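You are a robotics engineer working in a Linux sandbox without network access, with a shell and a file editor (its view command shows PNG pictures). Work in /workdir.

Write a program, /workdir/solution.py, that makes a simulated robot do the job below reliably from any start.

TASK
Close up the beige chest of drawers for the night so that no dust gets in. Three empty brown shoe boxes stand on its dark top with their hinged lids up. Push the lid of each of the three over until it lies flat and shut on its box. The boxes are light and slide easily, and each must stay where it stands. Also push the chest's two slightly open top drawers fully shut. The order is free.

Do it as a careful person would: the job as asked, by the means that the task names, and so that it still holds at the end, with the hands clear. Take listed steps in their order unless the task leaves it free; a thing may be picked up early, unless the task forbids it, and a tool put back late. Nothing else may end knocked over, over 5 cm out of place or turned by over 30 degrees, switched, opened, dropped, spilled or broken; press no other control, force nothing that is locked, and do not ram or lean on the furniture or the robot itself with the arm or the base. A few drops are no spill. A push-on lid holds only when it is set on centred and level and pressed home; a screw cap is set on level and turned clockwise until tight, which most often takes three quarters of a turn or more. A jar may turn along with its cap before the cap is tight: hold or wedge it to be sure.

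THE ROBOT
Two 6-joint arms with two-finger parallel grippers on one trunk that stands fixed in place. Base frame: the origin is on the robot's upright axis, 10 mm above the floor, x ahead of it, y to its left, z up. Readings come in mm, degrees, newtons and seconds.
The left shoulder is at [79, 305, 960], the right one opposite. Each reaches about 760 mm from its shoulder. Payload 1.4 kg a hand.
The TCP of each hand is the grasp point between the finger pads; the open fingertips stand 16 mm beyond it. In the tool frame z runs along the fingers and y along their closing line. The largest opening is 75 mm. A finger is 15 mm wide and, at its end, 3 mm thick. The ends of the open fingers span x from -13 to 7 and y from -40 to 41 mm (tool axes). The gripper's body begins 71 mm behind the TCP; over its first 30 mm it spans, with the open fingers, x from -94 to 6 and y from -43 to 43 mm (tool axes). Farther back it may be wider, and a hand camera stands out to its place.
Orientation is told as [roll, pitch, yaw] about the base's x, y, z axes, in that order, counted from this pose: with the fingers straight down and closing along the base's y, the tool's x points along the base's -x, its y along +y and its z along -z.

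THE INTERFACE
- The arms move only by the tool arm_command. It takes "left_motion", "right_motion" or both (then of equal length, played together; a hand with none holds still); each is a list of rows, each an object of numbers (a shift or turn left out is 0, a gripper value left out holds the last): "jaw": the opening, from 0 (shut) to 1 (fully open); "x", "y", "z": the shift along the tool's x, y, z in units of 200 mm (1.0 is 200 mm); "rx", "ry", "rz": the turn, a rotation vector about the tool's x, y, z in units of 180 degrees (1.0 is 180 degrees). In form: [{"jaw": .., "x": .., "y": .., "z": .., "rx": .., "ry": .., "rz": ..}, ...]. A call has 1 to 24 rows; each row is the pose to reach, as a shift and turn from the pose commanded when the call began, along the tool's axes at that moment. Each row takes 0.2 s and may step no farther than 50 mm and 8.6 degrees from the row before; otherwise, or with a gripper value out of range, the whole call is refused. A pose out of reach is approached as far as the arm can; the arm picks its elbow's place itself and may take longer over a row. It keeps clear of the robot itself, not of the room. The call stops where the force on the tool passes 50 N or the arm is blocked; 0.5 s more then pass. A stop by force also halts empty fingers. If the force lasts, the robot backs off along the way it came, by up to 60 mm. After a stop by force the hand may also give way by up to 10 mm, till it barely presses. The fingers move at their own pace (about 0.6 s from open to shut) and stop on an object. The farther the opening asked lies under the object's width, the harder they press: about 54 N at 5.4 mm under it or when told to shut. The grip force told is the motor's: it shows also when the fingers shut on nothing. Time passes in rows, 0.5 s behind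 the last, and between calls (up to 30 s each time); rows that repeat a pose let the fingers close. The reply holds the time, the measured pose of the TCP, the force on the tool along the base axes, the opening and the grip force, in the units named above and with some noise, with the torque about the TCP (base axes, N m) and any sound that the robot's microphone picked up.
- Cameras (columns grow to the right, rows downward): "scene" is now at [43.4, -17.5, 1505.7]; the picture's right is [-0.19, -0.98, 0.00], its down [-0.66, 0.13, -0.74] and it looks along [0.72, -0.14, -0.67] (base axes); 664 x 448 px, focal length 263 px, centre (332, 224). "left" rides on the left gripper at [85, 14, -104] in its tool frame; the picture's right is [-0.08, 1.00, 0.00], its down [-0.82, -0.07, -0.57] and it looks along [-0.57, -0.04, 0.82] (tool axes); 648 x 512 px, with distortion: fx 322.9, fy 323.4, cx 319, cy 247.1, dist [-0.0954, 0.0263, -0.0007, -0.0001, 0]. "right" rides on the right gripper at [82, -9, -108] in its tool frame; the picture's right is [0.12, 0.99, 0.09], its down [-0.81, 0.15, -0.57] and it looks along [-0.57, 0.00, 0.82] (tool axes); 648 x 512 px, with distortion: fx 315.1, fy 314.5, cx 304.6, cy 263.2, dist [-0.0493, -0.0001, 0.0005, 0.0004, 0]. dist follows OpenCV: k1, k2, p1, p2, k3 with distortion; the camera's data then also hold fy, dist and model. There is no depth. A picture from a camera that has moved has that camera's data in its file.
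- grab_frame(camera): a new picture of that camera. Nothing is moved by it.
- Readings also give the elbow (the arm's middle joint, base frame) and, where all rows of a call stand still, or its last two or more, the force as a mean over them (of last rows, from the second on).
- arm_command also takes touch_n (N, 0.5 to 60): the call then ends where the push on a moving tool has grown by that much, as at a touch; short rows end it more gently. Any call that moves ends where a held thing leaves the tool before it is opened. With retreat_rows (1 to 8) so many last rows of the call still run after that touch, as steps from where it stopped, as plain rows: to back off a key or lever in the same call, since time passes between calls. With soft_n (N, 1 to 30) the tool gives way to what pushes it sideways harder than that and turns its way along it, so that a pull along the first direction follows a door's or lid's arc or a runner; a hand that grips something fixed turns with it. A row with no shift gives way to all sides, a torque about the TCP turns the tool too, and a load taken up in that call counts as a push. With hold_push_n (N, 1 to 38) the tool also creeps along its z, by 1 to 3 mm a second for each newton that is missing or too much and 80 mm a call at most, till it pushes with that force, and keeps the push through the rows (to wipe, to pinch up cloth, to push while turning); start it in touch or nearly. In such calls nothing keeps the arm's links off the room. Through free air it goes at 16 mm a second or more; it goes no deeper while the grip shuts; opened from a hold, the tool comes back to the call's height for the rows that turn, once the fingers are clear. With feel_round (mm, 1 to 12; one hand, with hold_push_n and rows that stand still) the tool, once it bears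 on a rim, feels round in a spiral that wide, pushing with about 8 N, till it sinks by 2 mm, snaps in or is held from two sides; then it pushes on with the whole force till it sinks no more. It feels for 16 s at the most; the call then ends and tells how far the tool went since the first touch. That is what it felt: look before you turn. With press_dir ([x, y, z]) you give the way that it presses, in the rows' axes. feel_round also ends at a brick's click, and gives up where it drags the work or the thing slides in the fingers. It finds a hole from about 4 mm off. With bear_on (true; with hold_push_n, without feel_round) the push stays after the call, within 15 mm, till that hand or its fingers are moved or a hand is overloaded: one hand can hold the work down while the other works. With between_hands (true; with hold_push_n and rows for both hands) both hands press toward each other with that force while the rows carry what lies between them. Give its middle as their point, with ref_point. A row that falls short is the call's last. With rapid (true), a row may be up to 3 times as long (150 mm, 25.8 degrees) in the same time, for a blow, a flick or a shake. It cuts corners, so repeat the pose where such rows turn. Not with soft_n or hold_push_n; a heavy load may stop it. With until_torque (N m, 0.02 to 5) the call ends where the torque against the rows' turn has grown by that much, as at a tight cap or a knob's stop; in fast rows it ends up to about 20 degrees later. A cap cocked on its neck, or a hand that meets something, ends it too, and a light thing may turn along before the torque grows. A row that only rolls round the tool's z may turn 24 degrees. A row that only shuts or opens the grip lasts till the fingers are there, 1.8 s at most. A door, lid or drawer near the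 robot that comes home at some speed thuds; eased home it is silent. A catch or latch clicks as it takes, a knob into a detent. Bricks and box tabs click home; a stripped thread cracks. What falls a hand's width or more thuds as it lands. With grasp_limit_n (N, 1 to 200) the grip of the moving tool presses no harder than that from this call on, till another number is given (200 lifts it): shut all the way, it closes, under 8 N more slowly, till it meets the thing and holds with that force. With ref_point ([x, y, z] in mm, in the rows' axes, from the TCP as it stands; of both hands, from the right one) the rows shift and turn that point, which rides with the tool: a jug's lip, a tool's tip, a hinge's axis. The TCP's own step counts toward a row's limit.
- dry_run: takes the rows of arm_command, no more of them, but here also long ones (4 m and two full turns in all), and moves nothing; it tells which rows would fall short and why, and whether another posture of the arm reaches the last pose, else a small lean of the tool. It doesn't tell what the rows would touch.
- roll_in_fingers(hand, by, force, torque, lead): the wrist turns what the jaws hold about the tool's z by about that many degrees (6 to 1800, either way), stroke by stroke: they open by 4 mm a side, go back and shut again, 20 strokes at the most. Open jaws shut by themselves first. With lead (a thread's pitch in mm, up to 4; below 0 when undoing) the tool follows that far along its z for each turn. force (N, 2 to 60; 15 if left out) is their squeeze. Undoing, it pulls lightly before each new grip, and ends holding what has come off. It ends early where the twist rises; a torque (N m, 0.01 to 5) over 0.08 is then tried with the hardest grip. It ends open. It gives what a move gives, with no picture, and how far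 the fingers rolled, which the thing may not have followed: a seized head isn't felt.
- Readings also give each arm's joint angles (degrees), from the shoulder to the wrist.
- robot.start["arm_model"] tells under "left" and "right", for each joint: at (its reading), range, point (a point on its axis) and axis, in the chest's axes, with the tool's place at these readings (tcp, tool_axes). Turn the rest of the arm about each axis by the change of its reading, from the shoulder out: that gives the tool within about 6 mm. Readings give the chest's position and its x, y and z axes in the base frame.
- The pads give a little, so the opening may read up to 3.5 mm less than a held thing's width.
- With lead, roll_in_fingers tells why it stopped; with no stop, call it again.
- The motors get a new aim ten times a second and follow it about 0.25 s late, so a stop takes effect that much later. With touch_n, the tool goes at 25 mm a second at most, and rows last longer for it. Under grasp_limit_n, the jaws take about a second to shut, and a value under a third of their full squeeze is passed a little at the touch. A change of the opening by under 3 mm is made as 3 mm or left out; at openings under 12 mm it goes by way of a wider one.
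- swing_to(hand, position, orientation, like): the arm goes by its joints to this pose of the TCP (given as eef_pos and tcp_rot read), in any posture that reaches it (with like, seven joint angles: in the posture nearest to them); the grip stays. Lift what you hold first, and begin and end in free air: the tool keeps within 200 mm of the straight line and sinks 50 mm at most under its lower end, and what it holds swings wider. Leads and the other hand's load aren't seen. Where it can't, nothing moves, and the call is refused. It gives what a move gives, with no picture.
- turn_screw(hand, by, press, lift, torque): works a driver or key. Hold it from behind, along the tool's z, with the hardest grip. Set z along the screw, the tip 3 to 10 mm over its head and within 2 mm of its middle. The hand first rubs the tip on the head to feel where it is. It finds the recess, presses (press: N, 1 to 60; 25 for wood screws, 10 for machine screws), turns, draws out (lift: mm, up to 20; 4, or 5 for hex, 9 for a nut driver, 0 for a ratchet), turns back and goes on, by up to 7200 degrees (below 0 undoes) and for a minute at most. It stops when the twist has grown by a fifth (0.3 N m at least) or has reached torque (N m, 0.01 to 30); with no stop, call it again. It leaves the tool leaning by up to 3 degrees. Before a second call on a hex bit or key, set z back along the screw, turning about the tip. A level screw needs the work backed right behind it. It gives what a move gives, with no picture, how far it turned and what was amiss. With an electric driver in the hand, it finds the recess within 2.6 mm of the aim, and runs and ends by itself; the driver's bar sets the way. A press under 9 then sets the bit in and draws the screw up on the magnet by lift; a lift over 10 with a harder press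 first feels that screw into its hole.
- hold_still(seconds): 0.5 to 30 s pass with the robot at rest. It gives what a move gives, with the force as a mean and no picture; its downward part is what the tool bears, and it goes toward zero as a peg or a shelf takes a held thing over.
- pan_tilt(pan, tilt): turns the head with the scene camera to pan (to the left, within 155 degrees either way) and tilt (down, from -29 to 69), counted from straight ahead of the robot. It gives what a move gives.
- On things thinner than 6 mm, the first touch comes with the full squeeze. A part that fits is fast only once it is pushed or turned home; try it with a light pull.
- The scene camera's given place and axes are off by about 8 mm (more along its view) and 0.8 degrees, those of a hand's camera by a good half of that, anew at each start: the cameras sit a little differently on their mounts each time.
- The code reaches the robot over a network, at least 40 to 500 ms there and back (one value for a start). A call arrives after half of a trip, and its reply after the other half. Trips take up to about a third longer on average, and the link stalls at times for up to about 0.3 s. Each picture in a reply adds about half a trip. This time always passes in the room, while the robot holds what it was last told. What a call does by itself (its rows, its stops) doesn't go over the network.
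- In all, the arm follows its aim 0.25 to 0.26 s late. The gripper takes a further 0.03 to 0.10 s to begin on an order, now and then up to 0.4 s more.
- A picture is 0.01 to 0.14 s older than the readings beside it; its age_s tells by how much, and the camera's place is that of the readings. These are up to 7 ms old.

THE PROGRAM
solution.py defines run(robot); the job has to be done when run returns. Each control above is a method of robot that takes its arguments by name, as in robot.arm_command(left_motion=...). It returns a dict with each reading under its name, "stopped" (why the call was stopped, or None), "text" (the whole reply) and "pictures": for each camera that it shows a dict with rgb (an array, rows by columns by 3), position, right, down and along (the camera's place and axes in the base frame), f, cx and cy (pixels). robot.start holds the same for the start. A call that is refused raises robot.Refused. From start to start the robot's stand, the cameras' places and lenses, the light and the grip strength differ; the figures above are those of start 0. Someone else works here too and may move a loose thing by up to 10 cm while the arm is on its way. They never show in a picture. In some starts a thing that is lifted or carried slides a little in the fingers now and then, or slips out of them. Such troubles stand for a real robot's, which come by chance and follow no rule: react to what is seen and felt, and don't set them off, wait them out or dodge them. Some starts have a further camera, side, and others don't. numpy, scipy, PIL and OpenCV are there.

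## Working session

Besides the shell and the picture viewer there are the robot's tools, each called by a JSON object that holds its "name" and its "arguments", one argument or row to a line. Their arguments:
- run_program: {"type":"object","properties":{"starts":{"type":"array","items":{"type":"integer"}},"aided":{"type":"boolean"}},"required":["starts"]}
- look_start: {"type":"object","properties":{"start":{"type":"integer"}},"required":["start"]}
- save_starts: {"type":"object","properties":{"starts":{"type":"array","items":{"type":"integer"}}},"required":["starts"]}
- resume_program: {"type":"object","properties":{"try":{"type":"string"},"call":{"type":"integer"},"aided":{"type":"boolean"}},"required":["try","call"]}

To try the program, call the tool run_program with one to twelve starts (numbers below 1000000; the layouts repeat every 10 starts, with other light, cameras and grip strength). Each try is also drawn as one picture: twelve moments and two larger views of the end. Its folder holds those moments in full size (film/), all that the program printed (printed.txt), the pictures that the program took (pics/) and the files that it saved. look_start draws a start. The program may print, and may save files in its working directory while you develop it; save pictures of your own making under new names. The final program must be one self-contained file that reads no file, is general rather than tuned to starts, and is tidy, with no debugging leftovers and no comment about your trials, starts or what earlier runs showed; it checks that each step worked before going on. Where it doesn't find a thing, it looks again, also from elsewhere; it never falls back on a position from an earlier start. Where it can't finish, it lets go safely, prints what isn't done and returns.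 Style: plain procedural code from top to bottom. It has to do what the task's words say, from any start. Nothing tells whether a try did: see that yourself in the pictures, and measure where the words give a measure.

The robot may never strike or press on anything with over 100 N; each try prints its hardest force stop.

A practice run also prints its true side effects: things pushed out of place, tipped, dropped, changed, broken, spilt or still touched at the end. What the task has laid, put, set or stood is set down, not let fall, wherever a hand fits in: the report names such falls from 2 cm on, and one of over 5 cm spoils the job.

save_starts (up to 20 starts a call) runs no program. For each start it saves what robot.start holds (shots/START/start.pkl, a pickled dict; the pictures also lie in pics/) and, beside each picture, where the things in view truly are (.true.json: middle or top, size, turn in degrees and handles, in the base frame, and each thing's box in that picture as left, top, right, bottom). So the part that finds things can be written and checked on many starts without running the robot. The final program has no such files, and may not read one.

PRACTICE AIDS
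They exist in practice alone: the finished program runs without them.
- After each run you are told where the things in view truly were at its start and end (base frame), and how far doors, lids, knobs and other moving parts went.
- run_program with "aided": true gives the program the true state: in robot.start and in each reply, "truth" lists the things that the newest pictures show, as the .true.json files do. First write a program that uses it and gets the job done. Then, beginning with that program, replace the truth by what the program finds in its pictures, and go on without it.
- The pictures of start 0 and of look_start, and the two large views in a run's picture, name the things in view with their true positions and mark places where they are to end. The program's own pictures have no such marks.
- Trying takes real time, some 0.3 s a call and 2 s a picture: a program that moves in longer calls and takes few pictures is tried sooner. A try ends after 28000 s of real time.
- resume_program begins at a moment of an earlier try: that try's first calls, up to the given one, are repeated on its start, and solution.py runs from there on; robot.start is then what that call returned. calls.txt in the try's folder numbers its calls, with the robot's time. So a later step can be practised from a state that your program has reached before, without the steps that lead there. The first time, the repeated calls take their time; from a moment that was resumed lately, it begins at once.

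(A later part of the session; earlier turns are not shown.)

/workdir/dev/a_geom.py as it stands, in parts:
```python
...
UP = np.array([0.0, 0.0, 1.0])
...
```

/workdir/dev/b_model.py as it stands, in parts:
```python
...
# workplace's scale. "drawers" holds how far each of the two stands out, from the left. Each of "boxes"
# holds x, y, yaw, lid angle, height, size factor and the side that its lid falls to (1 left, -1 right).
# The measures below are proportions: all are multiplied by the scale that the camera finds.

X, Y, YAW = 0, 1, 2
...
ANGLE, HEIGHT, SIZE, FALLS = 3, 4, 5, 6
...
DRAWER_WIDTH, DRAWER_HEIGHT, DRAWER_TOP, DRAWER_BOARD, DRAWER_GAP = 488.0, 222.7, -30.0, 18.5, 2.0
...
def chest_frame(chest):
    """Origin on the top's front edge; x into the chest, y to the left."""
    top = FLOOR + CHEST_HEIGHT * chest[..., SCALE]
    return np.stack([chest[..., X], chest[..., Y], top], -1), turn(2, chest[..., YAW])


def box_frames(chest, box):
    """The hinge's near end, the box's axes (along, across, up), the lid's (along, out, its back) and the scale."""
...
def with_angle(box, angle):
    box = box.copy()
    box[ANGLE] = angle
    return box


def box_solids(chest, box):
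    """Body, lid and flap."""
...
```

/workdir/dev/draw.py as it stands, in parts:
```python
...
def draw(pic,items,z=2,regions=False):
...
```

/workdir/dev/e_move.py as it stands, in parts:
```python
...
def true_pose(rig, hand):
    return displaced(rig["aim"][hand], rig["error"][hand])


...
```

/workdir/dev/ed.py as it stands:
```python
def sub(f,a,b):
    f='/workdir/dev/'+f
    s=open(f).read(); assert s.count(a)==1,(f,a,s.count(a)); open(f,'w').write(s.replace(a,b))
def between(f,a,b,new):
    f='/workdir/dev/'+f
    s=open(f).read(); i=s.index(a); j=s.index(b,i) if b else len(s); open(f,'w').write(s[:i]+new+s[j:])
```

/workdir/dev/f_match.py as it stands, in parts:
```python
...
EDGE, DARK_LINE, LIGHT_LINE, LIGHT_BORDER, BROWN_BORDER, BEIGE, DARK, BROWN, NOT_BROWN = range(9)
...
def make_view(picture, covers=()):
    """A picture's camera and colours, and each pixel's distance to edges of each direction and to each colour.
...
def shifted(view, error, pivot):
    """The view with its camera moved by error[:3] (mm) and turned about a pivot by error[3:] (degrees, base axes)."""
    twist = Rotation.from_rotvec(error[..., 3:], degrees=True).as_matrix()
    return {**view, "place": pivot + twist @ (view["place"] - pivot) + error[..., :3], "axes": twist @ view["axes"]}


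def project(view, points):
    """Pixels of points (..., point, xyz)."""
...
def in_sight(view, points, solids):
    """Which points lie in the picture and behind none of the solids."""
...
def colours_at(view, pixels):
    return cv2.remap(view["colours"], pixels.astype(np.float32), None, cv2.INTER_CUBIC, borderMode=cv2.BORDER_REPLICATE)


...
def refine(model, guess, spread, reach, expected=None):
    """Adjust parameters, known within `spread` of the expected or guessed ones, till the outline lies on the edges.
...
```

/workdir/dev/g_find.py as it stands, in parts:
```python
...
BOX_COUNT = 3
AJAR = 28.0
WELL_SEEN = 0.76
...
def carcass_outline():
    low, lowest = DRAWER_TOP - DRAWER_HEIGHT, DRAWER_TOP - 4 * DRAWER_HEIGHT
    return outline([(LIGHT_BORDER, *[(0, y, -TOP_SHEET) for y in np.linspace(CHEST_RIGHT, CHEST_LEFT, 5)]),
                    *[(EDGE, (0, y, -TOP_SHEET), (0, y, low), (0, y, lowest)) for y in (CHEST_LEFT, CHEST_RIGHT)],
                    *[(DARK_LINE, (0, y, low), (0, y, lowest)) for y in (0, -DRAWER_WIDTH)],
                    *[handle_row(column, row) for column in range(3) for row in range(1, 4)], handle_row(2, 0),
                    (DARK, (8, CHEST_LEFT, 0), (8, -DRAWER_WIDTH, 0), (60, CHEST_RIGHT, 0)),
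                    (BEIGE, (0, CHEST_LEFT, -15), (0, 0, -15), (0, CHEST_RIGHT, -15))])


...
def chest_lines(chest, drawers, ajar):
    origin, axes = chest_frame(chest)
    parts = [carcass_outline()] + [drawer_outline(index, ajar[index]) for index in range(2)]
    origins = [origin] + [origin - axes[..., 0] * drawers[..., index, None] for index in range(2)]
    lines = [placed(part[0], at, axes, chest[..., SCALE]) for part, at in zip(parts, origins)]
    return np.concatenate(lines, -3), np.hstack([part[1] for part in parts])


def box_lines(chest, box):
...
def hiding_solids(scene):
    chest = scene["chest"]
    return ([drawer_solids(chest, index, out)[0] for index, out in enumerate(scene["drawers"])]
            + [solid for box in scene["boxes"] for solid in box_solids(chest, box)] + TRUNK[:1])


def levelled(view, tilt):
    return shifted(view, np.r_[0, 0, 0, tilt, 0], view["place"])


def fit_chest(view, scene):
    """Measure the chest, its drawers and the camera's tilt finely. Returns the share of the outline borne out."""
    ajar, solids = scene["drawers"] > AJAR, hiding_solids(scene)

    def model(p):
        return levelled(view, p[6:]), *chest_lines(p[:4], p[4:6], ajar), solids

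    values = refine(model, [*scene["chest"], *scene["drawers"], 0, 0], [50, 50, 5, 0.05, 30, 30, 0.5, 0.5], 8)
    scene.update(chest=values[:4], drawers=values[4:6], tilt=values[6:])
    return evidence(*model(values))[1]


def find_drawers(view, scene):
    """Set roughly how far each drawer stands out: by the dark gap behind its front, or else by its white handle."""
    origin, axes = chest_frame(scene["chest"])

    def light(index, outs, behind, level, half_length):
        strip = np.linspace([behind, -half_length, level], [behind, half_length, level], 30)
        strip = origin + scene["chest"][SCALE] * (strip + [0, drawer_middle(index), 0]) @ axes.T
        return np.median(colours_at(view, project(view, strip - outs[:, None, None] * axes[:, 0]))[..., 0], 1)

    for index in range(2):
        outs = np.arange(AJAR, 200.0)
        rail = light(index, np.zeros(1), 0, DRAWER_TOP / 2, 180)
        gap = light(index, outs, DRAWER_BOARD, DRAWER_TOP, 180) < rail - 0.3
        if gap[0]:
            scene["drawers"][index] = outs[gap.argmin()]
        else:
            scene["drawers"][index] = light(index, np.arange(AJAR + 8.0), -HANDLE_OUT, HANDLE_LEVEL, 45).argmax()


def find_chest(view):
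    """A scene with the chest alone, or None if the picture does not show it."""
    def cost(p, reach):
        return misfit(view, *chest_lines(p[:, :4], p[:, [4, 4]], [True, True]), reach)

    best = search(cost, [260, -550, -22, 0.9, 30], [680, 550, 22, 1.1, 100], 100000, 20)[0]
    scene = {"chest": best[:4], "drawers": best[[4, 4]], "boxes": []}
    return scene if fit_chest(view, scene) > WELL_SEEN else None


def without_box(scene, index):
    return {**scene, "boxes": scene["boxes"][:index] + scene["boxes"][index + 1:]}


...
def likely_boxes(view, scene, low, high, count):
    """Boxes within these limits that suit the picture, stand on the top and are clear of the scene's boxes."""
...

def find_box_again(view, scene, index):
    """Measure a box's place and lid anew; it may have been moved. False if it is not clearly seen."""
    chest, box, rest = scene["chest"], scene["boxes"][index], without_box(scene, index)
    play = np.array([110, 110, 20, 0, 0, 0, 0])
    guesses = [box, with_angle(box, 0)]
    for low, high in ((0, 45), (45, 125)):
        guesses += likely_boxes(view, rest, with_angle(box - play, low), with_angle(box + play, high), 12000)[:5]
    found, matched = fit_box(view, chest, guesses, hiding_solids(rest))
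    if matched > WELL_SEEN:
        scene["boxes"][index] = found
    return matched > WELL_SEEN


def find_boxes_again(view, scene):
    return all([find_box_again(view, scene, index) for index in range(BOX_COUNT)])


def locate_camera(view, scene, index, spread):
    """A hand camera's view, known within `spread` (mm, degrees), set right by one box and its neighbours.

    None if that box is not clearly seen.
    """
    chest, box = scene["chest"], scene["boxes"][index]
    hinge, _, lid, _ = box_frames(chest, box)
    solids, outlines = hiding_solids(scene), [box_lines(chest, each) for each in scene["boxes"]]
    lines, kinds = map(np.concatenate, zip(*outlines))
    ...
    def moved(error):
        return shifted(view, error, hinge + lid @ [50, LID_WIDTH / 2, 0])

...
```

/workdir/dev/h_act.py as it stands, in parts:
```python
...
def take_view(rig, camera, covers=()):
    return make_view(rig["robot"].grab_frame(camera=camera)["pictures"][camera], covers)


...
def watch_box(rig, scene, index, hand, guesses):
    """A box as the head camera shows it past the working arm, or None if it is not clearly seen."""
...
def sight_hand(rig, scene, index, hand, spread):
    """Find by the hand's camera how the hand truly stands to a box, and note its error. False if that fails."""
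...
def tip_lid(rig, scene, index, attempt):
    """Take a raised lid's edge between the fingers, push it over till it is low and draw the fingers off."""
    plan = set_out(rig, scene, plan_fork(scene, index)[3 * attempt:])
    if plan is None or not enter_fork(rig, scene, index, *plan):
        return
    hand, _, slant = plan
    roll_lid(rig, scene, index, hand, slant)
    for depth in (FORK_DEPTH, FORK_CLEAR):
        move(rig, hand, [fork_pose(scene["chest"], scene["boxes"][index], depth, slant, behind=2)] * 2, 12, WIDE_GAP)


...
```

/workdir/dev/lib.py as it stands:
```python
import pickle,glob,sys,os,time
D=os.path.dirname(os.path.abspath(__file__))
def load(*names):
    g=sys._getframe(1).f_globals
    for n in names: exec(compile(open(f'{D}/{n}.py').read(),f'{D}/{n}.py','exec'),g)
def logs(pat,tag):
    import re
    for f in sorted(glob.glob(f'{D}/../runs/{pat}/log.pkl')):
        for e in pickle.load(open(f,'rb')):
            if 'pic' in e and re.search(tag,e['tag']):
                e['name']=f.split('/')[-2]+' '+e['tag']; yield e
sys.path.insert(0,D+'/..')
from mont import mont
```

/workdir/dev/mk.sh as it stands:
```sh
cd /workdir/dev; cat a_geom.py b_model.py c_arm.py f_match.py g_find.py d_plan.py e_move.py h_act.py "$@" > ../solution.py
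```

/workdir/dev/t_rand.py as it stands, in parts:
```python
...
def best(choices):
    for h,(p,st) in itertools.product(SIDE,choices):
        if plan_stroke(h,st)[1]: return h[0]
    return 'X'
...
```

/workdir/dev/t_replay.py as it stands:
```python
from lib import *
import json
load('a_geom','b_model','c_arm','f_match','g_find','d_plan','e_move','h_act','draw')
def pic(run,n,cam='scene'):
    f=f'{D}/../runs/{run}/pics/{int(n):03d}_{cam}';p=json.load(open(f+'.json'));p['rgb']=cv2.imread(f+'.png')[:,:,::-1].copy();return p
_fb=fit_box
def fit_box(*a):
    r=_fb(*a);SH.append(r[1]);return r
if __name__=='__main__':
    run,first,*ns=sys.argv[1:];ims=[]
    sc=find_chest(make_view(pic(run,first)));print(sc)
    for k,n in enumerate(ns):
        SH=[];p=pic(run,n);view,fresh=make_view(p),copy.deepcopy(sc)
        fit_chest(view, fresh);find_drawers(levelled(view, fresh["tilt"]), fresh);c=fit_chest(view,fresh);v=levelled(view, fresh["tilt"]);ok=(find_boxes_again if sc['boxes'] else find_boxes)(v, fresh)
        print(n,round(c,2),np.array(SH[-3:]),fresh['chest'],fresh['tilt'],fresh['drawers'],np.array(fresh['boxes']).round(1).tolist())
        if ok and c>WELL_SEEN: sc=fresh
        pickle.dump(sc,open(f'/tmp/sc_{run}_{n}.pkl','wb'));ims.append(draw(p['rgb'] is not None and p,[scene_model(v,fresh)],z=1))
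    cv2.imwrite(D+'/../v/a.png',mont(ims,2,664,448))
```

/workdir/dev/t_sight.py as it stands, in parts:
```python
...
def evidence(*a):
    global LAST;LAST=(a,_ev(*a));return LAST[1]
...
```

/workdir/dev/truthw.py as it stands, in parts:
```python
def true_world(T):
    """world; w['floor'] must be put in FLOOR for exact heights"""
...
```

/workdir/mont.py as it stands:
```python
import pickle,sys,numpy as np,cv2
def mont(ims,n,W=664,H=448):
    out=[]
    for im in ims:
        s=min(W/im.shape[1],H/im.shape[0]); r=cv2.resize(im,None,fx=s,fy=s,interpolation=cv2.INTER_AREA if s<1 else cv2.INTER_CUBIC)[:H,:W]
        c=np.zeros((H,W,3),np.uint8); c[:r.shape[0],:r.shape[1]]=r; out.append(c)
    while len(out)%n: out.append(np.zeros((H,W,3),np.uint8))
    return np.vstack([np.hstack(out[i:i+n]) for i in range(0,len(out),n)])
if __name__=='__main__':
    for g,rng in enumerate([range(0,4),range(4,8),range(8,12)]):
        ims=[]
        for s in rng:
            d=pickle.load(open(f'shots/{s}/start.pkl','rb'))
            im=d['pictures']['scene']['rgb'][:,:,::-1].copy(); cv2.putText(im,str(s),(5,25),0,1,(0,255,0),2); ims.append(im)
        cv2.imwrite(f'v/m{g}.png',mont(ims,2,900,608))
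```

View /workdir/v/a.png

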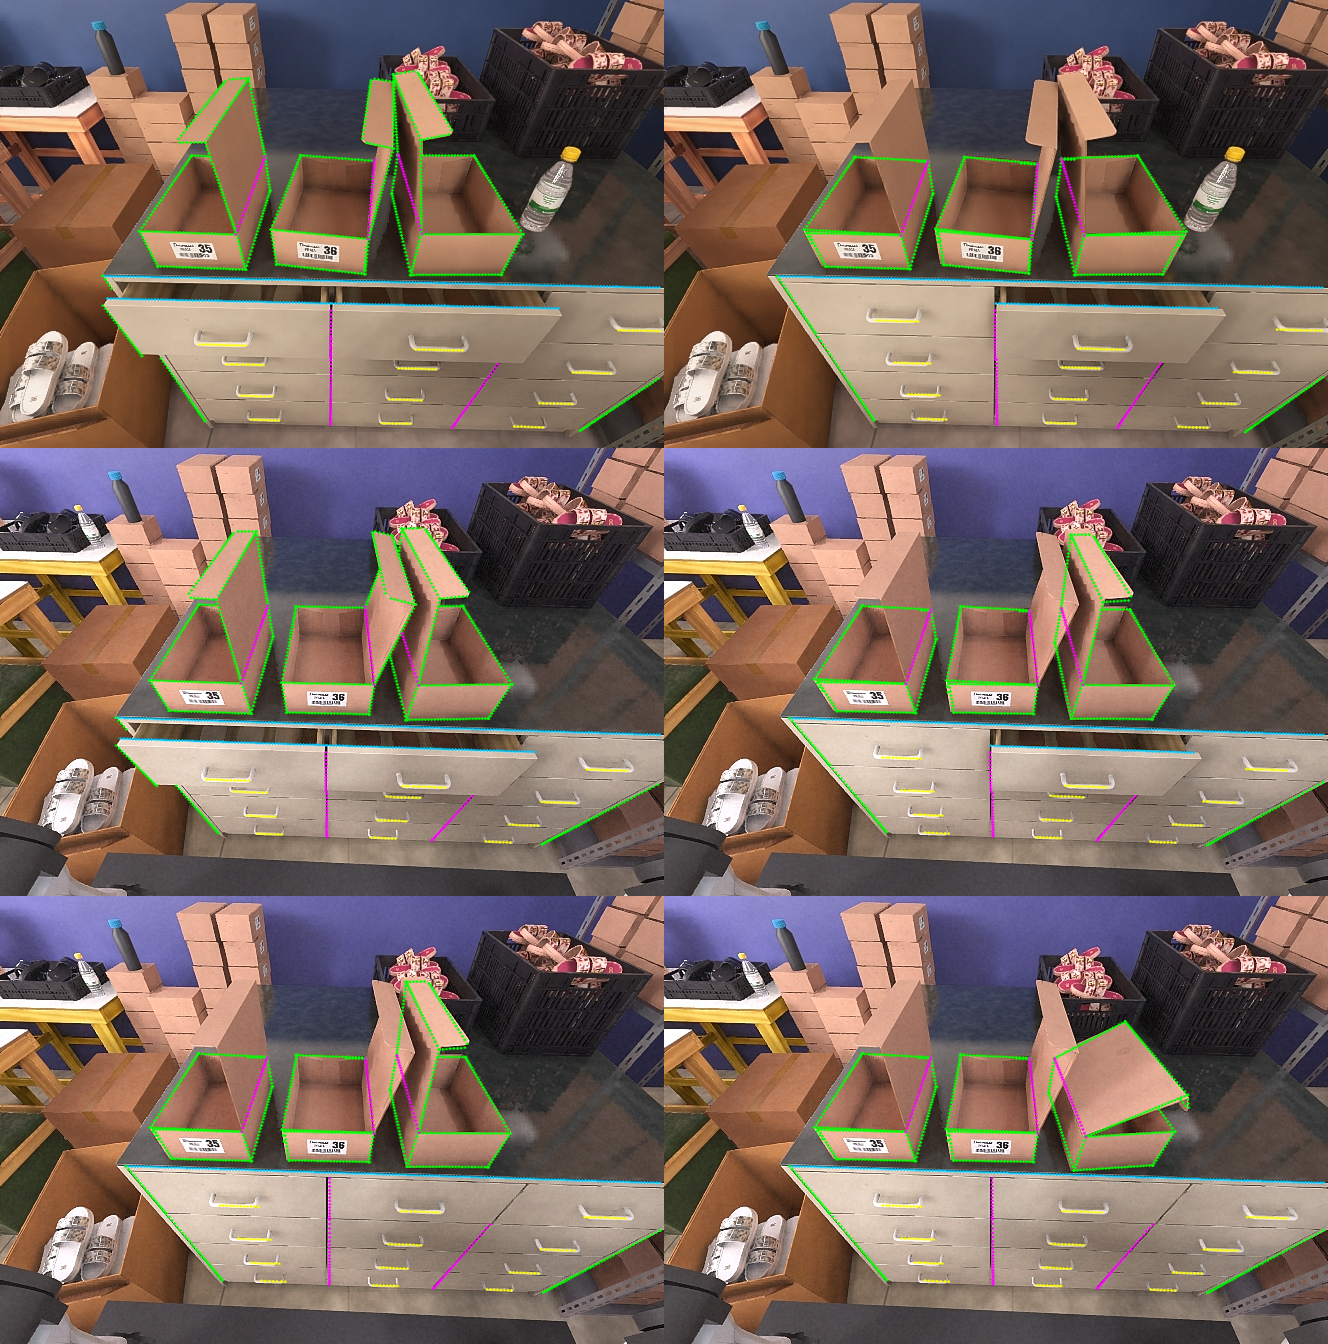

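```bash
cd /workdir/dev; cat > t_dbg.py <<'E'
from t_replay import *
import t_replay as T
def fit_box(view, chest, guesses, solids, spread=(15, 15, 4, 6, 0, 0, 0)):
    def model(box):
        return view, *box_lines(chest, box), solids + box_solids(chest, box)
    fits = [refine(model, guess, spread, 5) for guess in guesses];ev=[evidence(*model(b)) for b in fits]
    k=max(range(len(fits)),key=lambda k:ev[k])
    for j in (0,1,2,7,8): print('  ',guesses[j][:4].round(),fits[j][:4].round(),ev[j][0],round(ev[j][1],2))
    j=max((0,7,8,9),key=lambda k:ev[k]);I.append(model(fits[j]))
    return fits[k],ev[k][1]
T.fit_box=fit_box;I=[]
run='015_start988';sc=pickle.load(open(f'/tmp/sc_{run}_11.pkl','rb'));p=pic(run,30);view,fresh=make_view(p),copy.deepcopy(sc)
fit_chest(view, fresh);find_drawers(levelled(view, fresh["tilt"]), fresh);c=fit_chest(view,fresh);v=levelled(view, fresh["tilt"]);find_boxes_again(v, fresh)
cv2.imwrite('../v/a.png',draw(p,I,z=2)[100:600,200:1100])
E
python t_dbg.py
```

```text
   [668. 266.  -3.  86.] [664. 266.  -3.  87.] -33 0.65
   [668. 266.  -3.   0.] [666. 269.  -3.  -1.] -102 0.57
   [689. 278.  -3.   2.] [688. 277.  -3.   2.] 62 0.87
   [688. 275.  -4.  88.] [691. 274.  -4.  87.] 19 0.74
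   [689. 275.  -4.  87.] [691. 274.  -4.  87.] 19 0.74
   [662.  -4.  -8.  97.] [656.   3.  -8.  97.] -11 0.68
   [662.  -4.  -8.   0.] [656.   3.  -8.   3.] 13 0.77
   [679.   1.  -9.   1.] [680.  -0.  -8.   2.] 76 0.94
   [679.  -1.  -8.  97.] [682.  -3.  -9.  98.] 41 0.8
   [682.  -0.  -8.  98.] [682.  -3.  -9.  98.] 39 0.8
   [ 647. -273.   -0.  101.] [ 647. -266.    0.   99.] -5 0.7
   [ 647. -273.   -0.    0.] [ 646. -265.   -1.    4.] -24 0.67
   [ 663. -275.   -1.    0.] [ 662. -271.   -0.    2.] 76 0.88
   [ 663. -272.   -0.   98.] [ 663. -270.   -0.   98.] 43 0.77
   [ 663. -272.   -1.   99.] [ 663. -271.   -0.   98.] 43 0.77
```

View /workdir/v/a.png

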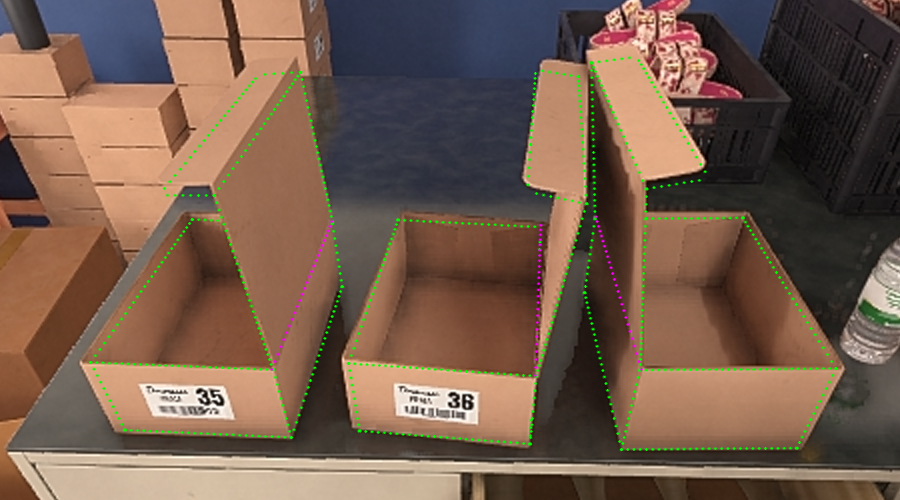

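```bash
cd /workdir/dev; cat > t_gap.py <<'E'
from lib import *
load('a_geom','b_model','c_arm','f_match','g_find','d_plan','e_move','h_act','truthw','draw')
seen=set()
for e in list(logs('01[34]_*','^look'))[::-1]:
    if e['name'] in seen: continue
    seen.add(e['name']);view,sc=make_view(e['pic']),copy.deepcopy(e['args']);fit_chest(view,sc);v=levelled(view,sc['tilt']);o,A=chest_frame(sc['chest']);s=sc['chest'][3];out=[]
    for y0 in(488,0,-488,-976):
        ys=y0+np.arange(-12,12.1,.5);P=o+s*np.array([[[0,y,z] for z in np.linspace(-50,-880,60)] for y in ys])@A.T
        ok=in_sight(v,P[24],hiding_solids(sc))
        if ok.sum()<8: out+=[np.nan]*2;continue
        L=colours_at(v,project(v,P))[:,ok,0].mean(1);k=L.argmin();out+=[ys[k],min(L[:k+1].max(),L[k:].max())-L[k]]
    print(e['name'],np.array(out),sc['chest']-true_world(e['truth'])['chest'],np.array(sc['boxes'])[:,5].round(3).tolist())
E
python t_gap.py
```

```text
014_start29 look [ 487.      0.23    0.      0.48 -488.5     0.27 -975.5     0.1 ] [ 2.42 -4.97 -0.19  0.  ] [0.999, 1.004, 1.004]
014_start26 look [ 485.5     0.09    0.      0.39 -488.      0.35     nan     nan] [ 6.93 -0.98  0.05  0.01] [0.997, 0.999, 1.009]
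014_start25 look [ 500.      0.      0.      0.28 -487.5     0.29 -974.5     0.13] [-6.98  9.39  0.16  0.01] [0.992, 0.995, 1.001]
014_start23 look [ 485.      0.08    0.      0.45 -488.      0.43     nan     nan] [ 5.1  -2.02 -0.67  0.01] [0.999, 1.0, 1.003]
014_start21 look [ 485.5     0.07    0.      0.36 -488.      0.34     nan     nan] [10.31 -3.77  0.36  0.  ] [0.994, 0.997, 1.002]
014_start20 look [ 486.5     0.15    0.      0.33 -488.      0.2  -974.5     0.04] [ 4.17 -4.71 -0.1   0.  ] [0.995, 0.998, 1.004]
013_start9 look [ 486.5     0.18    0.      0.41 -488.      0.23 -975.5     0.06] [11.65  6.83  0.25 -0.01] [0.998, 1.002, 1.005]
013_start8 look [ 486.5     0.19    0.      0.46 -488.      0.25 -975.      0.07] [10.81  1.67 -0.19  0.01] [0.997, 1.0, 0.999]
013_start7 look [ 487.5     0.45    0.5     0.34 -488.      0.12 -988.      0.  ] [ 9.24 -3.07  0.15  0.  ] [1.002, 1.003, 1.006]
013_start4 look [ 485.5     0.07    0.5     0.35 -488.      0.33     nan     nan] [  6.12 -10.67  -0.48   0.  ] [0.996, 0.998, 1.002]
013_start3 look [ 500.      0.      0.      0.28 -487.5     0.29     nan     nan] [9.59 7.97 0.48 0.01] [0.994, 0.996, 0.999]
013_start0 look [ 487.5     0.25    0.5     0.39 -488.5     0.22 -976.5     0.02] [-0.33 -6.98 -0.25  0.  ] [1.002, 1.007, 1.005]
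```

```bash
cd /workdir/dev; python - <<'E'
from ed import *
sub('g_find.py','''                    *[(DARK_LINE, (0, y, low), (0, y, lowest)) for y in (0, -DRAWER_WIDTH)],
''','''                    *[(DARK_LINE, (0, y, low), (0, y, lowest)) for y in (DRAWER_WIDTH - 1, 0, -DRAWER_WIDTH)],
''')
between('g_find.py','def levelled','def find_drawers','''def levelled(view, tilt):
    """The head camera's view, set right for its tilt on its mount: a roll and a pitch."""
    right = view["axes"][:, 0]
    return shifted(view, np.r_[0, 0, 0, tilt @ [np.cross(UP, right), right]], view["place"])


def fit_chest(view, scene):
    """Measure the chest and its drawers finely. Returns the share of the outline borne out.

    The scale and the camera's tilt are measured too, but are left alone once boxes have been sized by them.
    """
    ajar, solids = scene["drawers"] > AJAR, hiding_solids(scene)

    def model(p):
        return levelled(view, p[4:6]), *chest_lines(p[:4], p[6:], ajar), solids

    spread, reach = ([5, 5, 0.5, 0, 0, 0], 4) if scene["boxes"] else ([50, 50, 5, 0.05, 0.5, 0.5], 8)
    values = refine(model, [*scene["chest"], *scene["tilt"], *scene["drawers"]], [*spread, 30, 30], reach)
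    scene.update(chest=values[:4], tilt=values[4:6], drawers=values[6:])
    return evidence(*model(values))[1]


''')
sub('g_find.py','''{"chest": best[:4], "drawers"''','''{"chest": best[:4], "tilt": np.zeros(2), "drawers"''')
between('g_find.py','def find_box_again','    found, matched = fit_box(view, chest, guesses, hiding_solids(rest))','''def find_box_again(view, scene, index):
    """Measure a box's place and lid anew; it may have been moved. False if it is not clearly seen.

    An open box's rim looks much like a shut lid, so a lid is not sought far below the angle it was left at.
    """
    chest, box, rest = scene["chest"], scene["boxes"][index], without_box(scene, index)
    play, lowest = np.array([110, 110, 20, 0, 0, 0, 0]), max(box[ANGLE] - 40, 0)
    guesses = [box, with_angle(box, lowest)]
    for low, high in ((lowest, lowest + 45), (lowest + 45, 135)):
        guesses += likely_boxes(view, rest, with_angle(box - play, low), with_angle(box + play, high), 12000)[:5]
''')
sub('b_model.py','''# holds x, y, yaw, lid angle, height, size factor and the side that its lid falls to (1 left, -1 right).
''','''# holds x, y, yaw, lid angle, height, size factor and the side that its lid falls to (1 left, -1 right).
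# "tilt" holds how far the head camera was found to be rolled and pitched from its given axes.
''')
E
cat > t_chain.py <<'E'
from t_replay import *
import t_replay as T
def looks(run):
    calls=[l.split()[-1] for l in open(f'{D}/../runs/{run}/calls.txt')]
    P=[os.path.basename(f)[:-4].split('_') for f in sorted(glob.glob(f'{D}/../runs/{run}/pics/*.png')) if '/000_' not in f]
    G=[k for k,c in enumerate(calls) if c=='grab_frame'];assert len(G)==len(P)
    return [n for (n,c),k in zip(P,G) if calls[k-1] in('swing_to','pan_tilt')]
if __name__=='__main__':
  for run in sorted(os.path.basename(r) for a in sys.argv[1:] for r in glob.glob(f'{D}/../runs/{a}')):
    first,*ns=looks(run);sc=find_chest(make_view(pic(run,first)));R=[];s0=np.r_[sc['chest'],sc['tilt']]
    for n in ns[:2 if '988' in run else 11]:
        T.SH=[];p=pic(run,n);view,fresh=make_view(p),copy.deepcopy(sc)
        fit_chest(view, fresh);find_drawers(levelled(view, fresh["tilt"]), fresh);c=fit_chest(view,fresh);v=levelled(view, fresh["tilt"]);ok=(find_boxes_again if sc['boxes'] else find_boxes)(v, fresh)
        R.append(np.r_[c,T.SH[-3:],fresh['chest'][:2],fresh['drawers'],np.array(fresh['boxes'])[:,3]])
        if ok and c>WELL_SEEN: sc=fresh
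    R=np.array(R);d=R[:,6:8];d=d[d<20];l=R[:,8:];l=np.r_[l[l<10],0]
    print(run[:3],run[9:],R[:,:4].min(0),np.ptp(R[:,4:6],axis=0).round(1),'dr',np.r_[d.min(),d.max()].round(1),'lid',np.r_[l.min(),l.max()].round(1),' '.join(''.join('0' if a<10 else 'l' if a<45 else 'U' for a in r) for r in R[:,8:].T),'ds',round(sc['chest'][3]-s0[3],3),'size',np.mean(sc['boxes'],0)[5].round(3))
E
(python t_chain.py '013_*' '014_start2[01356]' > /tmp/r1 2>&1 & python t_chain.py '014_start29' '015_*' > /tmp/r2 2>&1; wait); cat /tmp/r1 /tmp/r2
```

```text
013 0 [0.98 0.73 0.74 0.7 ] [0.2 0.8] dr [-1.   0.1] lid [0. 0.] UUUUUUUU UUUUUUUU UUUUUUUU ds -0.001 size 1.007
013 3 [0.97 0.72 0.73 0.82] [0.3 0.3] dr [0.2 1.2] lid [0. 0.] UUUUUUUUUUU UUUUUUUUUUU UUUUUUUUUUU ds 0.0 size 0.997
Traceback (most recent call last):
  File "/workdir/dev/t_chain.py", line 13, in <module>
    fit_chest(view, fresh);find_drawers(levelled(view, fresh["tilt"]), fresh);c=fit_chest(view,fresh);v=levelled(view, fresh["tilt"]);ok=(find_boxes_again if sc['boxes'] else find_boxes)(v, fresh)
                                                                                                                                         ~~~~~~~~~~~~~~~~~~~~~~~~~~~~~~~~~~~~~~~~~~~~~~~~~^^^^^^^^^^
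  File "/workdir/dev/g_find.py", line 205, in find_boxes_again
    return all([find_box_again(view, scene, index) for index in range(BOX_COUNT)])
                ~~~~~~~~~~~~~~^^^^^^^^^^^^^^^^^^^^
  File "/workdir/dev/g_find.py", line 197, in find_box_again
    guesses += likely_boxes(view, rest, with_angle(box - play, low), with_angle(box + play, high), 12000)[:5]
               ~~~~~~~~~~~~^^^^^^^^^^^^^^^^^^^^^^^^^^^^^^^^^^^^^^^^^^^^^^^^^^^^^^^^^^^^^^^^^^^^^^^^^^^^^^
  File "/workdir/dev/g_find.py", line 170, in likely_boxes
    return list(search(cost, low, high, count, 14))
                ~~~~~~^^^^^^^^^^^^^^^^^^^^^^^^^^^^
  File "/workdir/dev/f_match.py", line 105, in search
    tries = random.uniform(low, high, (count, len(low)))
  File "numpy/random/_generator.pyx", line 1112, in numpy.random._generator.Generator.uniform
  File "numpy/random/_common.pyx", line 619, in numpy.random._common.cont
  File "numpy/random/_common.pyx", line 524, in numpy.random._common.cont_broadcast_2
  File "numpy/random/_common.pyx", line 387, in numpy.random._common.check_array_constraint
ValueError: high - low < 0
014 29 [0.99 0.72 0.65 0.69] [0.1 0.3] dr [-0.9  0.2] lid [0. 0.] UUUUUUUUU UUUUUUUUU UUUUUUUUU ds 0.0 size 1.002
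015 100 [0.98 0.71 0.72 0.74] [0.1 0.5] dr [-0.9  0.6] lid [0. 0.] UUUUUUUUU UUUUUUUUU UUUUUUUUU ds 0.001 size 1.0
015 1099 [0.99 0.94 0.96 0.72] [0.2 0.5] dr [-0.9 -0.1] lid [0. 0.] UUUUUUU UUUUUUU UUUUUUU ds 0.001 size 1.001
015 211 [0.98 0.71 0.75 0.76] [0.2 0.1] dr [-0.4  0.1] lid [0. 0.] UUUUUUUUU UUUUUUUUU UUUUUUUUU ds -0.0 size 1.001
Traceback (most recent call last):
  File "/workdir/dev/t_chain.py", line 13, in <module>
    fit_chest(view, fresh);find_drawers(levelled(view, fresh["tilt"]), fresh);c=fit_chest(view,fresh);v=levelled(view, fresh["tilt"]);ok=(find_boxes_again if sc['boxes'] else find_boxes)(v, fresh)
                                                                                                                                         ~~~~~~~~~~~~~~~~~~~~~~~~~~~~~~~~~~~~~~~~~~~~~~~~~^^^^^^^^^^
  File "/workdir/dev/g_find.py", line 205, in find_boxes_again
    return all([find_box_again(view, scene, index) for index in range(BOX_COUNT)])
                ~~~~~~~~~~~~~~^^^^^^^^^^^^^^^^^^^^
  File "/workdir/dev/g_find.py", line 197, in find_box_again
    guesses += likely_boxes(view, rest, with_angle(box - play, low), with_angle(box + play, high), 12000)[:5]
               ~~~~~~~~~~~~^^^^^^^^^^^^^^^^^^^^^^^^^^^^^^^^^^^^^^^^^^^^^^^^^^^^^^^^^^^^^^^^^^^^^^^^^^^^^^
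  File "/workdir/dev/g_find.py", line 170, in likely_boxes
    return list(search(cost, low, high, count, 14))
                ~~~~~~^^^^^^^^^^^^^^^^^^^^^^^^^^^^
  File "/workdir/dev/f_match.py", line 105, in search
    tries = random.uniform(low, high, (count, len(low)))
  File "numpy/random/_generator.pyx", line 1112, in numpy.random._generator.Generator.uniform
  File "numpy/random/_common.pyx", line 619, in numpy.random._common.cont
  File "numpy/random/_common.pyx", line 524, in numpy.random._common.cont_broadcast_2
  File "numpy/random/_common.pyx", line 387, in numpy.random._common.check_array_constraint
ValueError: high - low < 0
```

```bash
cd /workdir/dev; python - <<'E'
from ed import *
between('g_find.py','def find_box_again','def locate_camera','''def find_box_again(view, scene, index, swing):
    """Measure a box anew; it may have been moved, and its lid turned by up to `swing`. False if not clearly seen."""
    chest, box, rest = scene["chest"], scene["boxes"][index], without_box(scene, index)
    play = np.array([110, 110, 20, 0, 0, 0, 0])
    angles = np.linspace(max(box[ANGLE] - swing, 0), box[ANGLE] + swing, 3)
    guesses = [box, with_angle(box, angles[0])]
    for low, high in zip(angles, angles[1:]):
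        guesses += likely_boxes(view, rest, with_angle(box - play, low), with_angle(box + play, high), 12000)[:5]
    found, matched = fit_box(view, chest, guesses, hiding_solids(rest))
    if matched > WELL_SEEN:
        scene["boxes"][index] = found
    return matched > WELL_SEEN


def find_boxes_again(view, scene):
    """An open box's rim looks much like a shut lid, so only a lid that was just tipped is sought at all angles."""
    tipped = scene.pop("tipped", None)
    return all([find_box_again(view, scene, index, 100 if index == tipped else 40) for index in range(BOX_COUNT)])


''')
sub('h_act.py','''    hand, _, slant = plan
    roll_lid''','''    hand, _, slant = plan
    scene["tipped"] = index
    roll_lid''')
sub('b_model.py','''# "tilt" holds how far the head camera was found to be rolled and pitched from its given axes.
''','''# "tilt" holds how far the head camera was found to be rolled and pitched from its given axes, and "tipped"
# the box whose lid has been between the fingers since the last full look, if any.
''')
sub('t_chain.py',"return [n for (n,c),k in zip(P,G) if calls[k-1] in('swing_to','pan_tilt')]","global TIP_\n    L=[calls[k-1] in('swing_to','pan_tilt') for k in G];TIP_=[P[j][0] for j in range(1,len(P)) if L[j] and not L[j-1] and P[j-1][1]=='scene']\n    return [n for (n,c),l in zip(P,L) if l]")
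sub('t_chain.py',"        T.SH=[];","        if n in TIP_: sc['tipped']=2 if '1099' in run else [b[3]>45 for b in sc['boxes']].index(True)\n        T.SH=[];")
E
(python t_chain.py '013_*' '014_start2[01356]' > /tmp/r1 2>&1 & python t_chain.py '014_start29' '015_*' > /tmp/r2 2>&1; wait); cat /tmp/r1 /tmp/r2 | cut -c1-200
```

```text
Traceback (most recent call last):
  File "/workdir/dev/t_chain.py", line 14, in <module>
    if n in TIP_: sc['tipped']=2 if '1099' in run else [b[3]>45 for b in sc['boxes']].index(True)
                                                       ~~~~~~~~~~~~~~~~~~~~~~~~~~~~~~~~~~~~^^^^^^
ValueError: True is not in list
014 29 [0.99 0.96 0.96 0.9 ] [0.1 0.3] dr [-0.9  0.2] lid [-0.2  0.6] UUUl00000 UUUUUl000 UUUUUUUl0 ds 0.0 size 1.002
015 100 [0.98 0.96 0.97 0.9 ] [0.1 0.5] dr [-0.9  0.5] lid [-0.4  2.2] UUUl00000 UUUUUl000 UUUUUUUl0 ds 0.001 size 1.0
015 1099 [0.99 0.94 0.96 0.92] [0.2 0.5] dr [-0.9 -0.1] lid [0.  0.1] UUUUUUU UUUUUUU UUUlll0 ds 0.001 size 1.001
015 211 [0.98 0.94 0.94 0.96] [0.2 0.1] dr [-0.4  0.1] lid [0.  0.7] UUUl00000 UUUUUl000 UUUUUUUl0 ds -0.0 size 1.001
015 322 [0.99 0.93 0.99 0.97] [0.2 0.4] dr [-0.2  1.4] lid [-1.4  0.6] UUUl00000 UUUUUl000 UUUUUUUl0 ds -0.0 size 0.998
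015 433 [0.98 0.96 0.92 0.92] [0.1 0.3] dr [0.  1.2] lid [-1.1  1.4] UUUl00000 UUUUUl000 UUUUUUUl0 ds 0.0 size 1.0
015 544 [0.98 0.96 0.98 0.96] [0.1 0.1] dr [-0.8 -0.2] lid [0.  1.4] UUUl00000 UUUUUl000 UUUUUUUl0 ds 0.0 size 1.001
015 655 [0.99 0.93 0.93 0.93] [0.1 0.2] dr [-0.1  0.6] lid [0.  0.7] UUUl00000 UUUUUl000 UUUUUUUl0 ds 0.0 size 1.001
015 766 [0.99 0.93 0.93 0.96] [0.1 0.1] dr [-0.1  0.3] lid [-0.2  0.7] UUUl00000 UUUUUl000 UUUUUUUl0 ds 0.0 size 1.002
015 877 [0.97 0.96 0.94 0.88] [0.1 0.7] dr [-0.4  0.5] lid [-0.1  1.1] UUUl00000 UUUUUl000 UUUUUUUl0 ds -0.003 size 1.004
015 988 [0.99 0.92 0.92 0.9 ] [0.  0.1] dr [-1.3 -1.3] lid [0. 0.] UU UU UU ds 0.0 size 1.002
```

```bash
cd /workdir/dev; sed -i "s/L=\[calls\[k-1\] in('swing_to','pan_tilt') for k in G\]/L=[calls[k-1] in('swing_to','pan_tilt') or k==G[1] for k in G]/" t_chain.py; cat > t_pert.py <<'E'
from t_chain import *
R=np.random.default_rng(0)
for run in sorted(os.path.basename(r) for a in sys.argv[1:] for r in glob.glob(f'{D}/../runs/{a}')):
    first,n=looks(run)[:2];sc=find_chest(make_view(pic(run,first)));view=make_view(pic(run,n));O=[]
    for k in range(12):
        f=copy.deepcopy(sc)
        if k: f['chest']+=R.normal(size=4)*[6,6,.4,.005];f['tilt']+=R.normal(size=2)*.4
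        fit_chest(view,f);find_drawers(levelled(view,f['tilt']),f);c=fit_chest(view,f);O.append(np.r_[f['chest'][3],c])
    O=np.array(O);bad=np.abs(O[:,0]-O[0,0])>.003;print(run,O[0,1].round(2),((O[bad]-[O[0,0],0])*100).round(1).tolist(),end=' | ')
E
(python t_chain.py '013_*' '014_start2[01356]' > /tmp/r1 2>&1 & python t_pert.py '01[345]_*' > /tmp/r2 2>&1; wait); cat /tmp/r1 | cut -c1-200; cat /tmp/r2
```

```text
013 0 [0.98 0.93 0.93 0.88] [0.1 0.3] dr [-1.1  0.1] lid [-0.   0.7] UUUl00000 UUUUUl000 UUUUUUUl0 ds 0.0 size 1.005
013 3 [0.97 0.94 0.92 0.93] [0.3 0.3] dr [0.2 1.2] lid [-1.   0.8] UUUl0000000 UUUUUUUl000 UUUUUUUUUl0 ds 0.0 size 0.997
013 4 [0.98 0.95 0.98 0.97] [0.1 0.2] dr [-0.4  0.3] lid [0.  1.5] UUUl00000 UUUUUl000 UUUUUUUl0 ds -0.0 size 0.998
013 7 [0.96 0.97 0.95 0.89] [0.1 0.6] dr [-0.9  0. ] lid [-0.1  1.1] UUUl00000 UUUUUl000 UUUUUUUl0 ds -0.001 size 1.004
013 8 [0.99 0.91 0.99 0.89] [0.1 0.1] dr [-0.8 -0.1] lid [0.  0.8] UUUl00000 UUUUUl000 UUUUUUUl0 ds 0.0 size 0.999
013 9 [0.99 0.93 0.97 0.86] [0.1 0.3] dr [-0.7  0.2] lid [-0.1  0.7] UUUl000000 UUUUUUl000 UUUUUUUUl0 ds 0.0 size 1.002
014 20 [0.99 0.94 0.94 0.84] [0.1 0.3] dr [-0.1  1. ] lid [-0.   0.5] UUUl00000 UUUUUl000 UUUUUUUl0 ds 0.0 size 0.999
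014 21 [0.98 0.91 0.93 0.95] [0.1 0.1] dr [0.1 1.1] lid [0.  1.4] UUUl00000 UUUUUl000 UUUUUUUl0 ds 0.001 size 0.998
014 23 [0.99 0.97 0.94 0.93] [0.1 0.3] dr [-0.5  0.7] lid [-1.2  1.3] UUUl00000 UUUUUl000 UUUUUUUl0 ds 0.001 size 1.001
014 25 [0.99 0.93 0.92 0.94] [0.2 0.4] dr [0.2 1.1] lid [0.  0.6] UUUl00000 UUUUUl000 UUUUUUUl0 ds -0.0 size 0.996
014 26 [0.99 0.94 0.94 0.95] [0.2 0.2] dr [-0.4  0.5] lid [-1.1  0.6] UUUl00000 UUUUUl000 UUUUUUUl0 ds 0.0 size 1.001
013_start0 0.98 [] | 013_start3 0.99 [] | 013_start4 0.99 [] | 013_start7 0.97 [] | 013_start8 0.99 [] | 013_start9 0.99 [] | 014_start20 0.99 [] | 014_start21 0.99 [] | 014_start23 0.99 [] | 014_start25 1.0 [] | 014_start26 1.0 [] | 014_start29 0.99 [] | 015_start100 0.98 [] | 015_start1099 0.99 [] | 015_start211 0.99 [] | 015_start322 0.99 [] | 015_start433 0.99 [] | 015_start544 0.99 [] | 015_start655 0.99 [] | 015_start766 1.0 [] | 015_start877 0.99 [] | 015_start988 0.99 [] | 
```

```bash
cd /workdir/dev; cat > t_aug.py <<'E'
from t_chain import *
def augment(p,seed):
    R=np.random.default_rng(seed);im=(p['rgb']/255.)**R.uniform(.85,1.2)*R.uniform(.75,1.15)*R.uniform(.94,1.06,3)*255
    im=cv2.GaussianBlur(im,(0,0),R.uniform(.1,.9))+R.normal(size=im.shape)*R.uniform(0,3.5)
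    return {**p,'rgb':np.clip(im,0,255).astype(np.uint8)}
def lk(p,sc):
    T.SH=[];view,fresh=make_view(p),copy.deepcopy(sc)
    fit_chest(view, fresh);find_drawers(levelled(view, fresh["tilt"]), fresh);c=fit_chest(view,fresh);ok=(find_boxes_again if sc['boxes'] else find_boxes)(levelled(view, fresh["tilt"]), fresh)
    return fresh,np.r_[c,T.SH[-3:]]
def flat(s): return np.r_[s['chest'][:2]/8,s['drawers']/1.5,(np.array(s['boxes'])[:,:4]/[10,10,2,2]).ravel()]
if __name__=='__main__':
  N=0;lo=[]
  for j,run in enumerate(sorted(os.path.basename(r) for a in sys.argv[2:] for r in glob.glob(f'{D}/../runs/{a}'))):
    first,n,n2=looks(run)[:3];ref=lk(pic(run,n),find_chest(make_view(pic(run,first))))[0];ref2=lk(pic(run,n2),ref)[0]
    for k in range(3):
        seed=int(sys.argv[1])+10*j+k;N+=1;sc=find_chest(make_view(augment(pic(run,first),seed)))
        if not sc: print(run,seed,'no chest',flush=True);continue
        for nn,r in((n,ref),(n2,ref2)):
            sc,sh=lk(augment(pic(run,nn),seed),sc);d=np.abs(flat(sc)-flat(r));lo.append(sh.min())
            if d.max()>1 or sh.min()<.8: print(run,seed,nn,sh,d.argmax(),d.max().round(1),flush=True)
  print(N,np.percentile(lo,[0,10,50]))
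E
(timeout 570 python t_aug.py 0 '013_*' '014_start2[01356]' > /tmp/r1 2>&1 & timeout 570 python t_aug.py 1000 '014_start29' '015_*' > /tmp/r2 2>&1; wait); cat /tmp/r1 /tmp/r2 | cut -c1-200
```

```text
014_start25 91 025 [0.98 0.92 0.92 0.99] 2 1.2
33 [0.82 0.87 0.92]
33 [0.86 0.9  0.93]
```

```bash
cd /workdir/dev; cat > t_aug2.py <<'E'
from t_aug import *
R=np.random.default_rng(int(sys.argv[1]));res={18:[],5:[]}
class Rb:
    def grab_frame(s,camera): return {'pictures':{camera:s.p}}
for j,e in enumerate(logs(sys.argv[2],'sight')):
    sc,i,hand,spread=e['args'];rb=Rb();out=[]
    for k in range(6):
        rb.p=augment(e['pic'],j*10+k) if k else e['pic']
        rig={'robot':rb,'reading':e['reading'],'aim':e['aim'],'error':copy.deepcopy(e['error']),'gap':{hand:66}}
        if k: rig['error'][hand]+=R.normal(size=6)*np.repeat([7,1.8] if spread[0]>10 else [2,.5],3)
        p0=true_pose(rig,hand);ok=sight_hand(rig,sc,i,hand,spread);p,t=true_pose(rig,hand)
        if not k: P,Tt=p,t;continue
        d=np.r_[(p-P)@Tt,Rotation.from_matrix(Tt.T@t).as_rotvec(degrees=True)];res[spread[0]].append(np.abs(d) if ok else np.full(6,np.nan))
        if not ok or abs(d[1])>6 or abs(d[2])>12 or np.abs(d[3:]).max()>3: print(e['name'],j,i,spread[0],k,ok,d.round(1),'prior',((p0[0]-P)@Tt).round(),flush=True)
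for k,v in res.items(): print(k,len(v),np.isnan(v).any(1).sum(),np.nanpercentile(v,[50,95],axis=0).round(1).tolist())
E
(timeout 570 python t_aug2.py 0 '014_start2[013]' > /tmp/r1 2>&1 & timeout 570 python t_aug2.py 1 '014_start2[569]' > /tmp/r2 2>&1; wait); cat /tmp/r1 /tmp/r2 | cut -c1-200
```

```text
18 45 0 [[0.1, 0.1, 0.4, 0.0, 0.1, 0.0], [1.2, 0.6, 0.8, 0.2, 0.2, 0.1]]
5 45 0 [[0.2, 0.1, 0.3, 0.0, 0.0, 0.0], [4.3, 0.4, 3.3, 0.1, 0.7, 0.2]]
18 45 0 [[0.2, 0.1, 0.3, 0.0, 0.0, 0.0], [0.8, 0.4, 0.8, 0.1, 0.2, 0.1]]
5 45 0 [[0.2, 0.1, 0.2, 0.0, 0.0, 0.0], [1.1, 0.2, 0.8, 0.1, 0.2, 0.1]]
```

```bash
cd /workdir/dev; cat > t_aug3.py <<'E'
from t_aug import *
res=[]
class Rb:
    def grab_frame(s,camera): return {'pictures':{camera:s.p}}
for j,e in enumerate(logs(sys.argv[1],'watch')):
    sc,i,hand,g=e['args'];rb=Rb();r=np.array(e['pic']['right']);t=np.r_[sc['tilt'],0];sc['tilt']=np.array([t@np.cross(UP,r),t@r]);w=true_world(e['truth'])
    if len(g)==1: off=box_frames(sc['chest'],g[0])[0]-box_frames(w['chest'],w['boxes'][i])[0]
    for k in range(4):
        rb.p=augment(e['pic'],j*10+k) if k else e['pic'];T.SH=[]
        b=watch_box({'robot':rb,'aim':e['aim'],'error':e['error']},sc,i,hand,g)
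        if b is None: res.append(np.full(3,np.nan));continue
        d=np.r_[(box_frames(sc['chest'],b)[0]-box_frames(w['chest'],w['boxes'][i])[0]-off)[:2],b[3]-w['boxes'][i][3]];res.append(np.abs(d))
        if np.abs(d[:2]).max()>6 or abs(d[2])>3: print(e['name'],j,i,len(g),k,np.array(T.SH),d.round(1),w['boxes'][i][3])
print(len(res),np.isnan(res).any(1).sum(),np.nanpercentile(res,[50,95,100],axis=0).round(1).tolist())
E
(timeout 570 python t_aug3.py '013_*' > /tmp/r1 2>&1 & timeout 570 python t_aug3.py '014_*' > /tmp/r2 2>&1; wait); cat /tmp/r1 /tmp/r2 | cut -c1-200
```

```text
Traceback (most recent call last):
  File "/workdir/dev/t_aug3.py", line 6, in <module>
    sc,i,hand,g=e['args'];rb=Rb();r=np.array(e['pic']['right']);t=np.r_[sc['tilt'],0];sc['tilt']=np.array([t@np.cross(UP,r),t@r]);w=true_world(e['truth'])
                                                                                                                                    ^^^^^^^^^^
NameError: name 'true_world' is not defined
Traceback (most recent call last):
  File "/workdir/dev/t_aug3.py", line 6, in <module>
    sc,i,hand,g=e['args'];rb=Rb();r=np.array(e['pic']['right']);t=np.r_[sc['tilt'],0];sc['tilt']=np.array([t@np.cross(UP,r),t@r]);w=true_world(e['truth'])
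                                                                                                                                    ^^^^^^^^^^
NameError: name 'true_world' is not defined
```

```bash
cd /workdir/dev; sed -i "s/'h_act','draw')/'h_act','draw','truthw')/" t_replay.py
(timeout 570 python t_aug3.py '013_*' > /tmp/r1 2>&1 & timeout 570 python t_aug3.py '014_*' > /tmp/r2 2>&1; wait); cat /tmp/r1 /tmp/r2 | cut -c1-200 | tail -30
```

```text
013_start0 watch 12 2 3 0 [0.91] [ 5.8 -5.6  3.7] 58.7
013_start0 watch 12 2 3 1 [0.89] [  5.5 -10.4   2.1] 58.7
013_start0 watch 12 2 3 2 [0.89] [ 5.3 -9.6  2.2] 58.7
013_start0 watch 12 2 3 3 [0.88] [  5.4 -10.4   2.1] 58.7
013_start0 watch 14 2 3 0 [0.91] [ 7.3 -6.4  0.3] 23.6
013_start0 watch 14 2 3 1 [0.94] [ 7.5 -6.2  0.3] 23.6
013_start0 watch 14 2 3 2 [0.9] [ 7.3 -6.5  0.3] 23.6
013_start0 watch 14 2 3 3 [0.9] [ 7.3 -6.7  0.3] 23.6
360 3 [[0.6, 0.5, 0.6], [2.9, 2.7, 1.3], [7.5, 10.4, 3.7]]
014_start21 watch 26 2 3 1 [0.87] [ 1.1  6.7 -1.4] 80.2
360 7 [[0.6, 0.5, 0.7], [1.9, 1.8, 1.0], [4.0, 6.7, 1.4]]
```

```bash
cd /workdir; sh dev/mk.sh; python -c "import solution"; awk 'length>120{print FILENAME": "FNR}' solution.py; cp solution.py dev/final_v2.txt
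```

```text
(no output)
```

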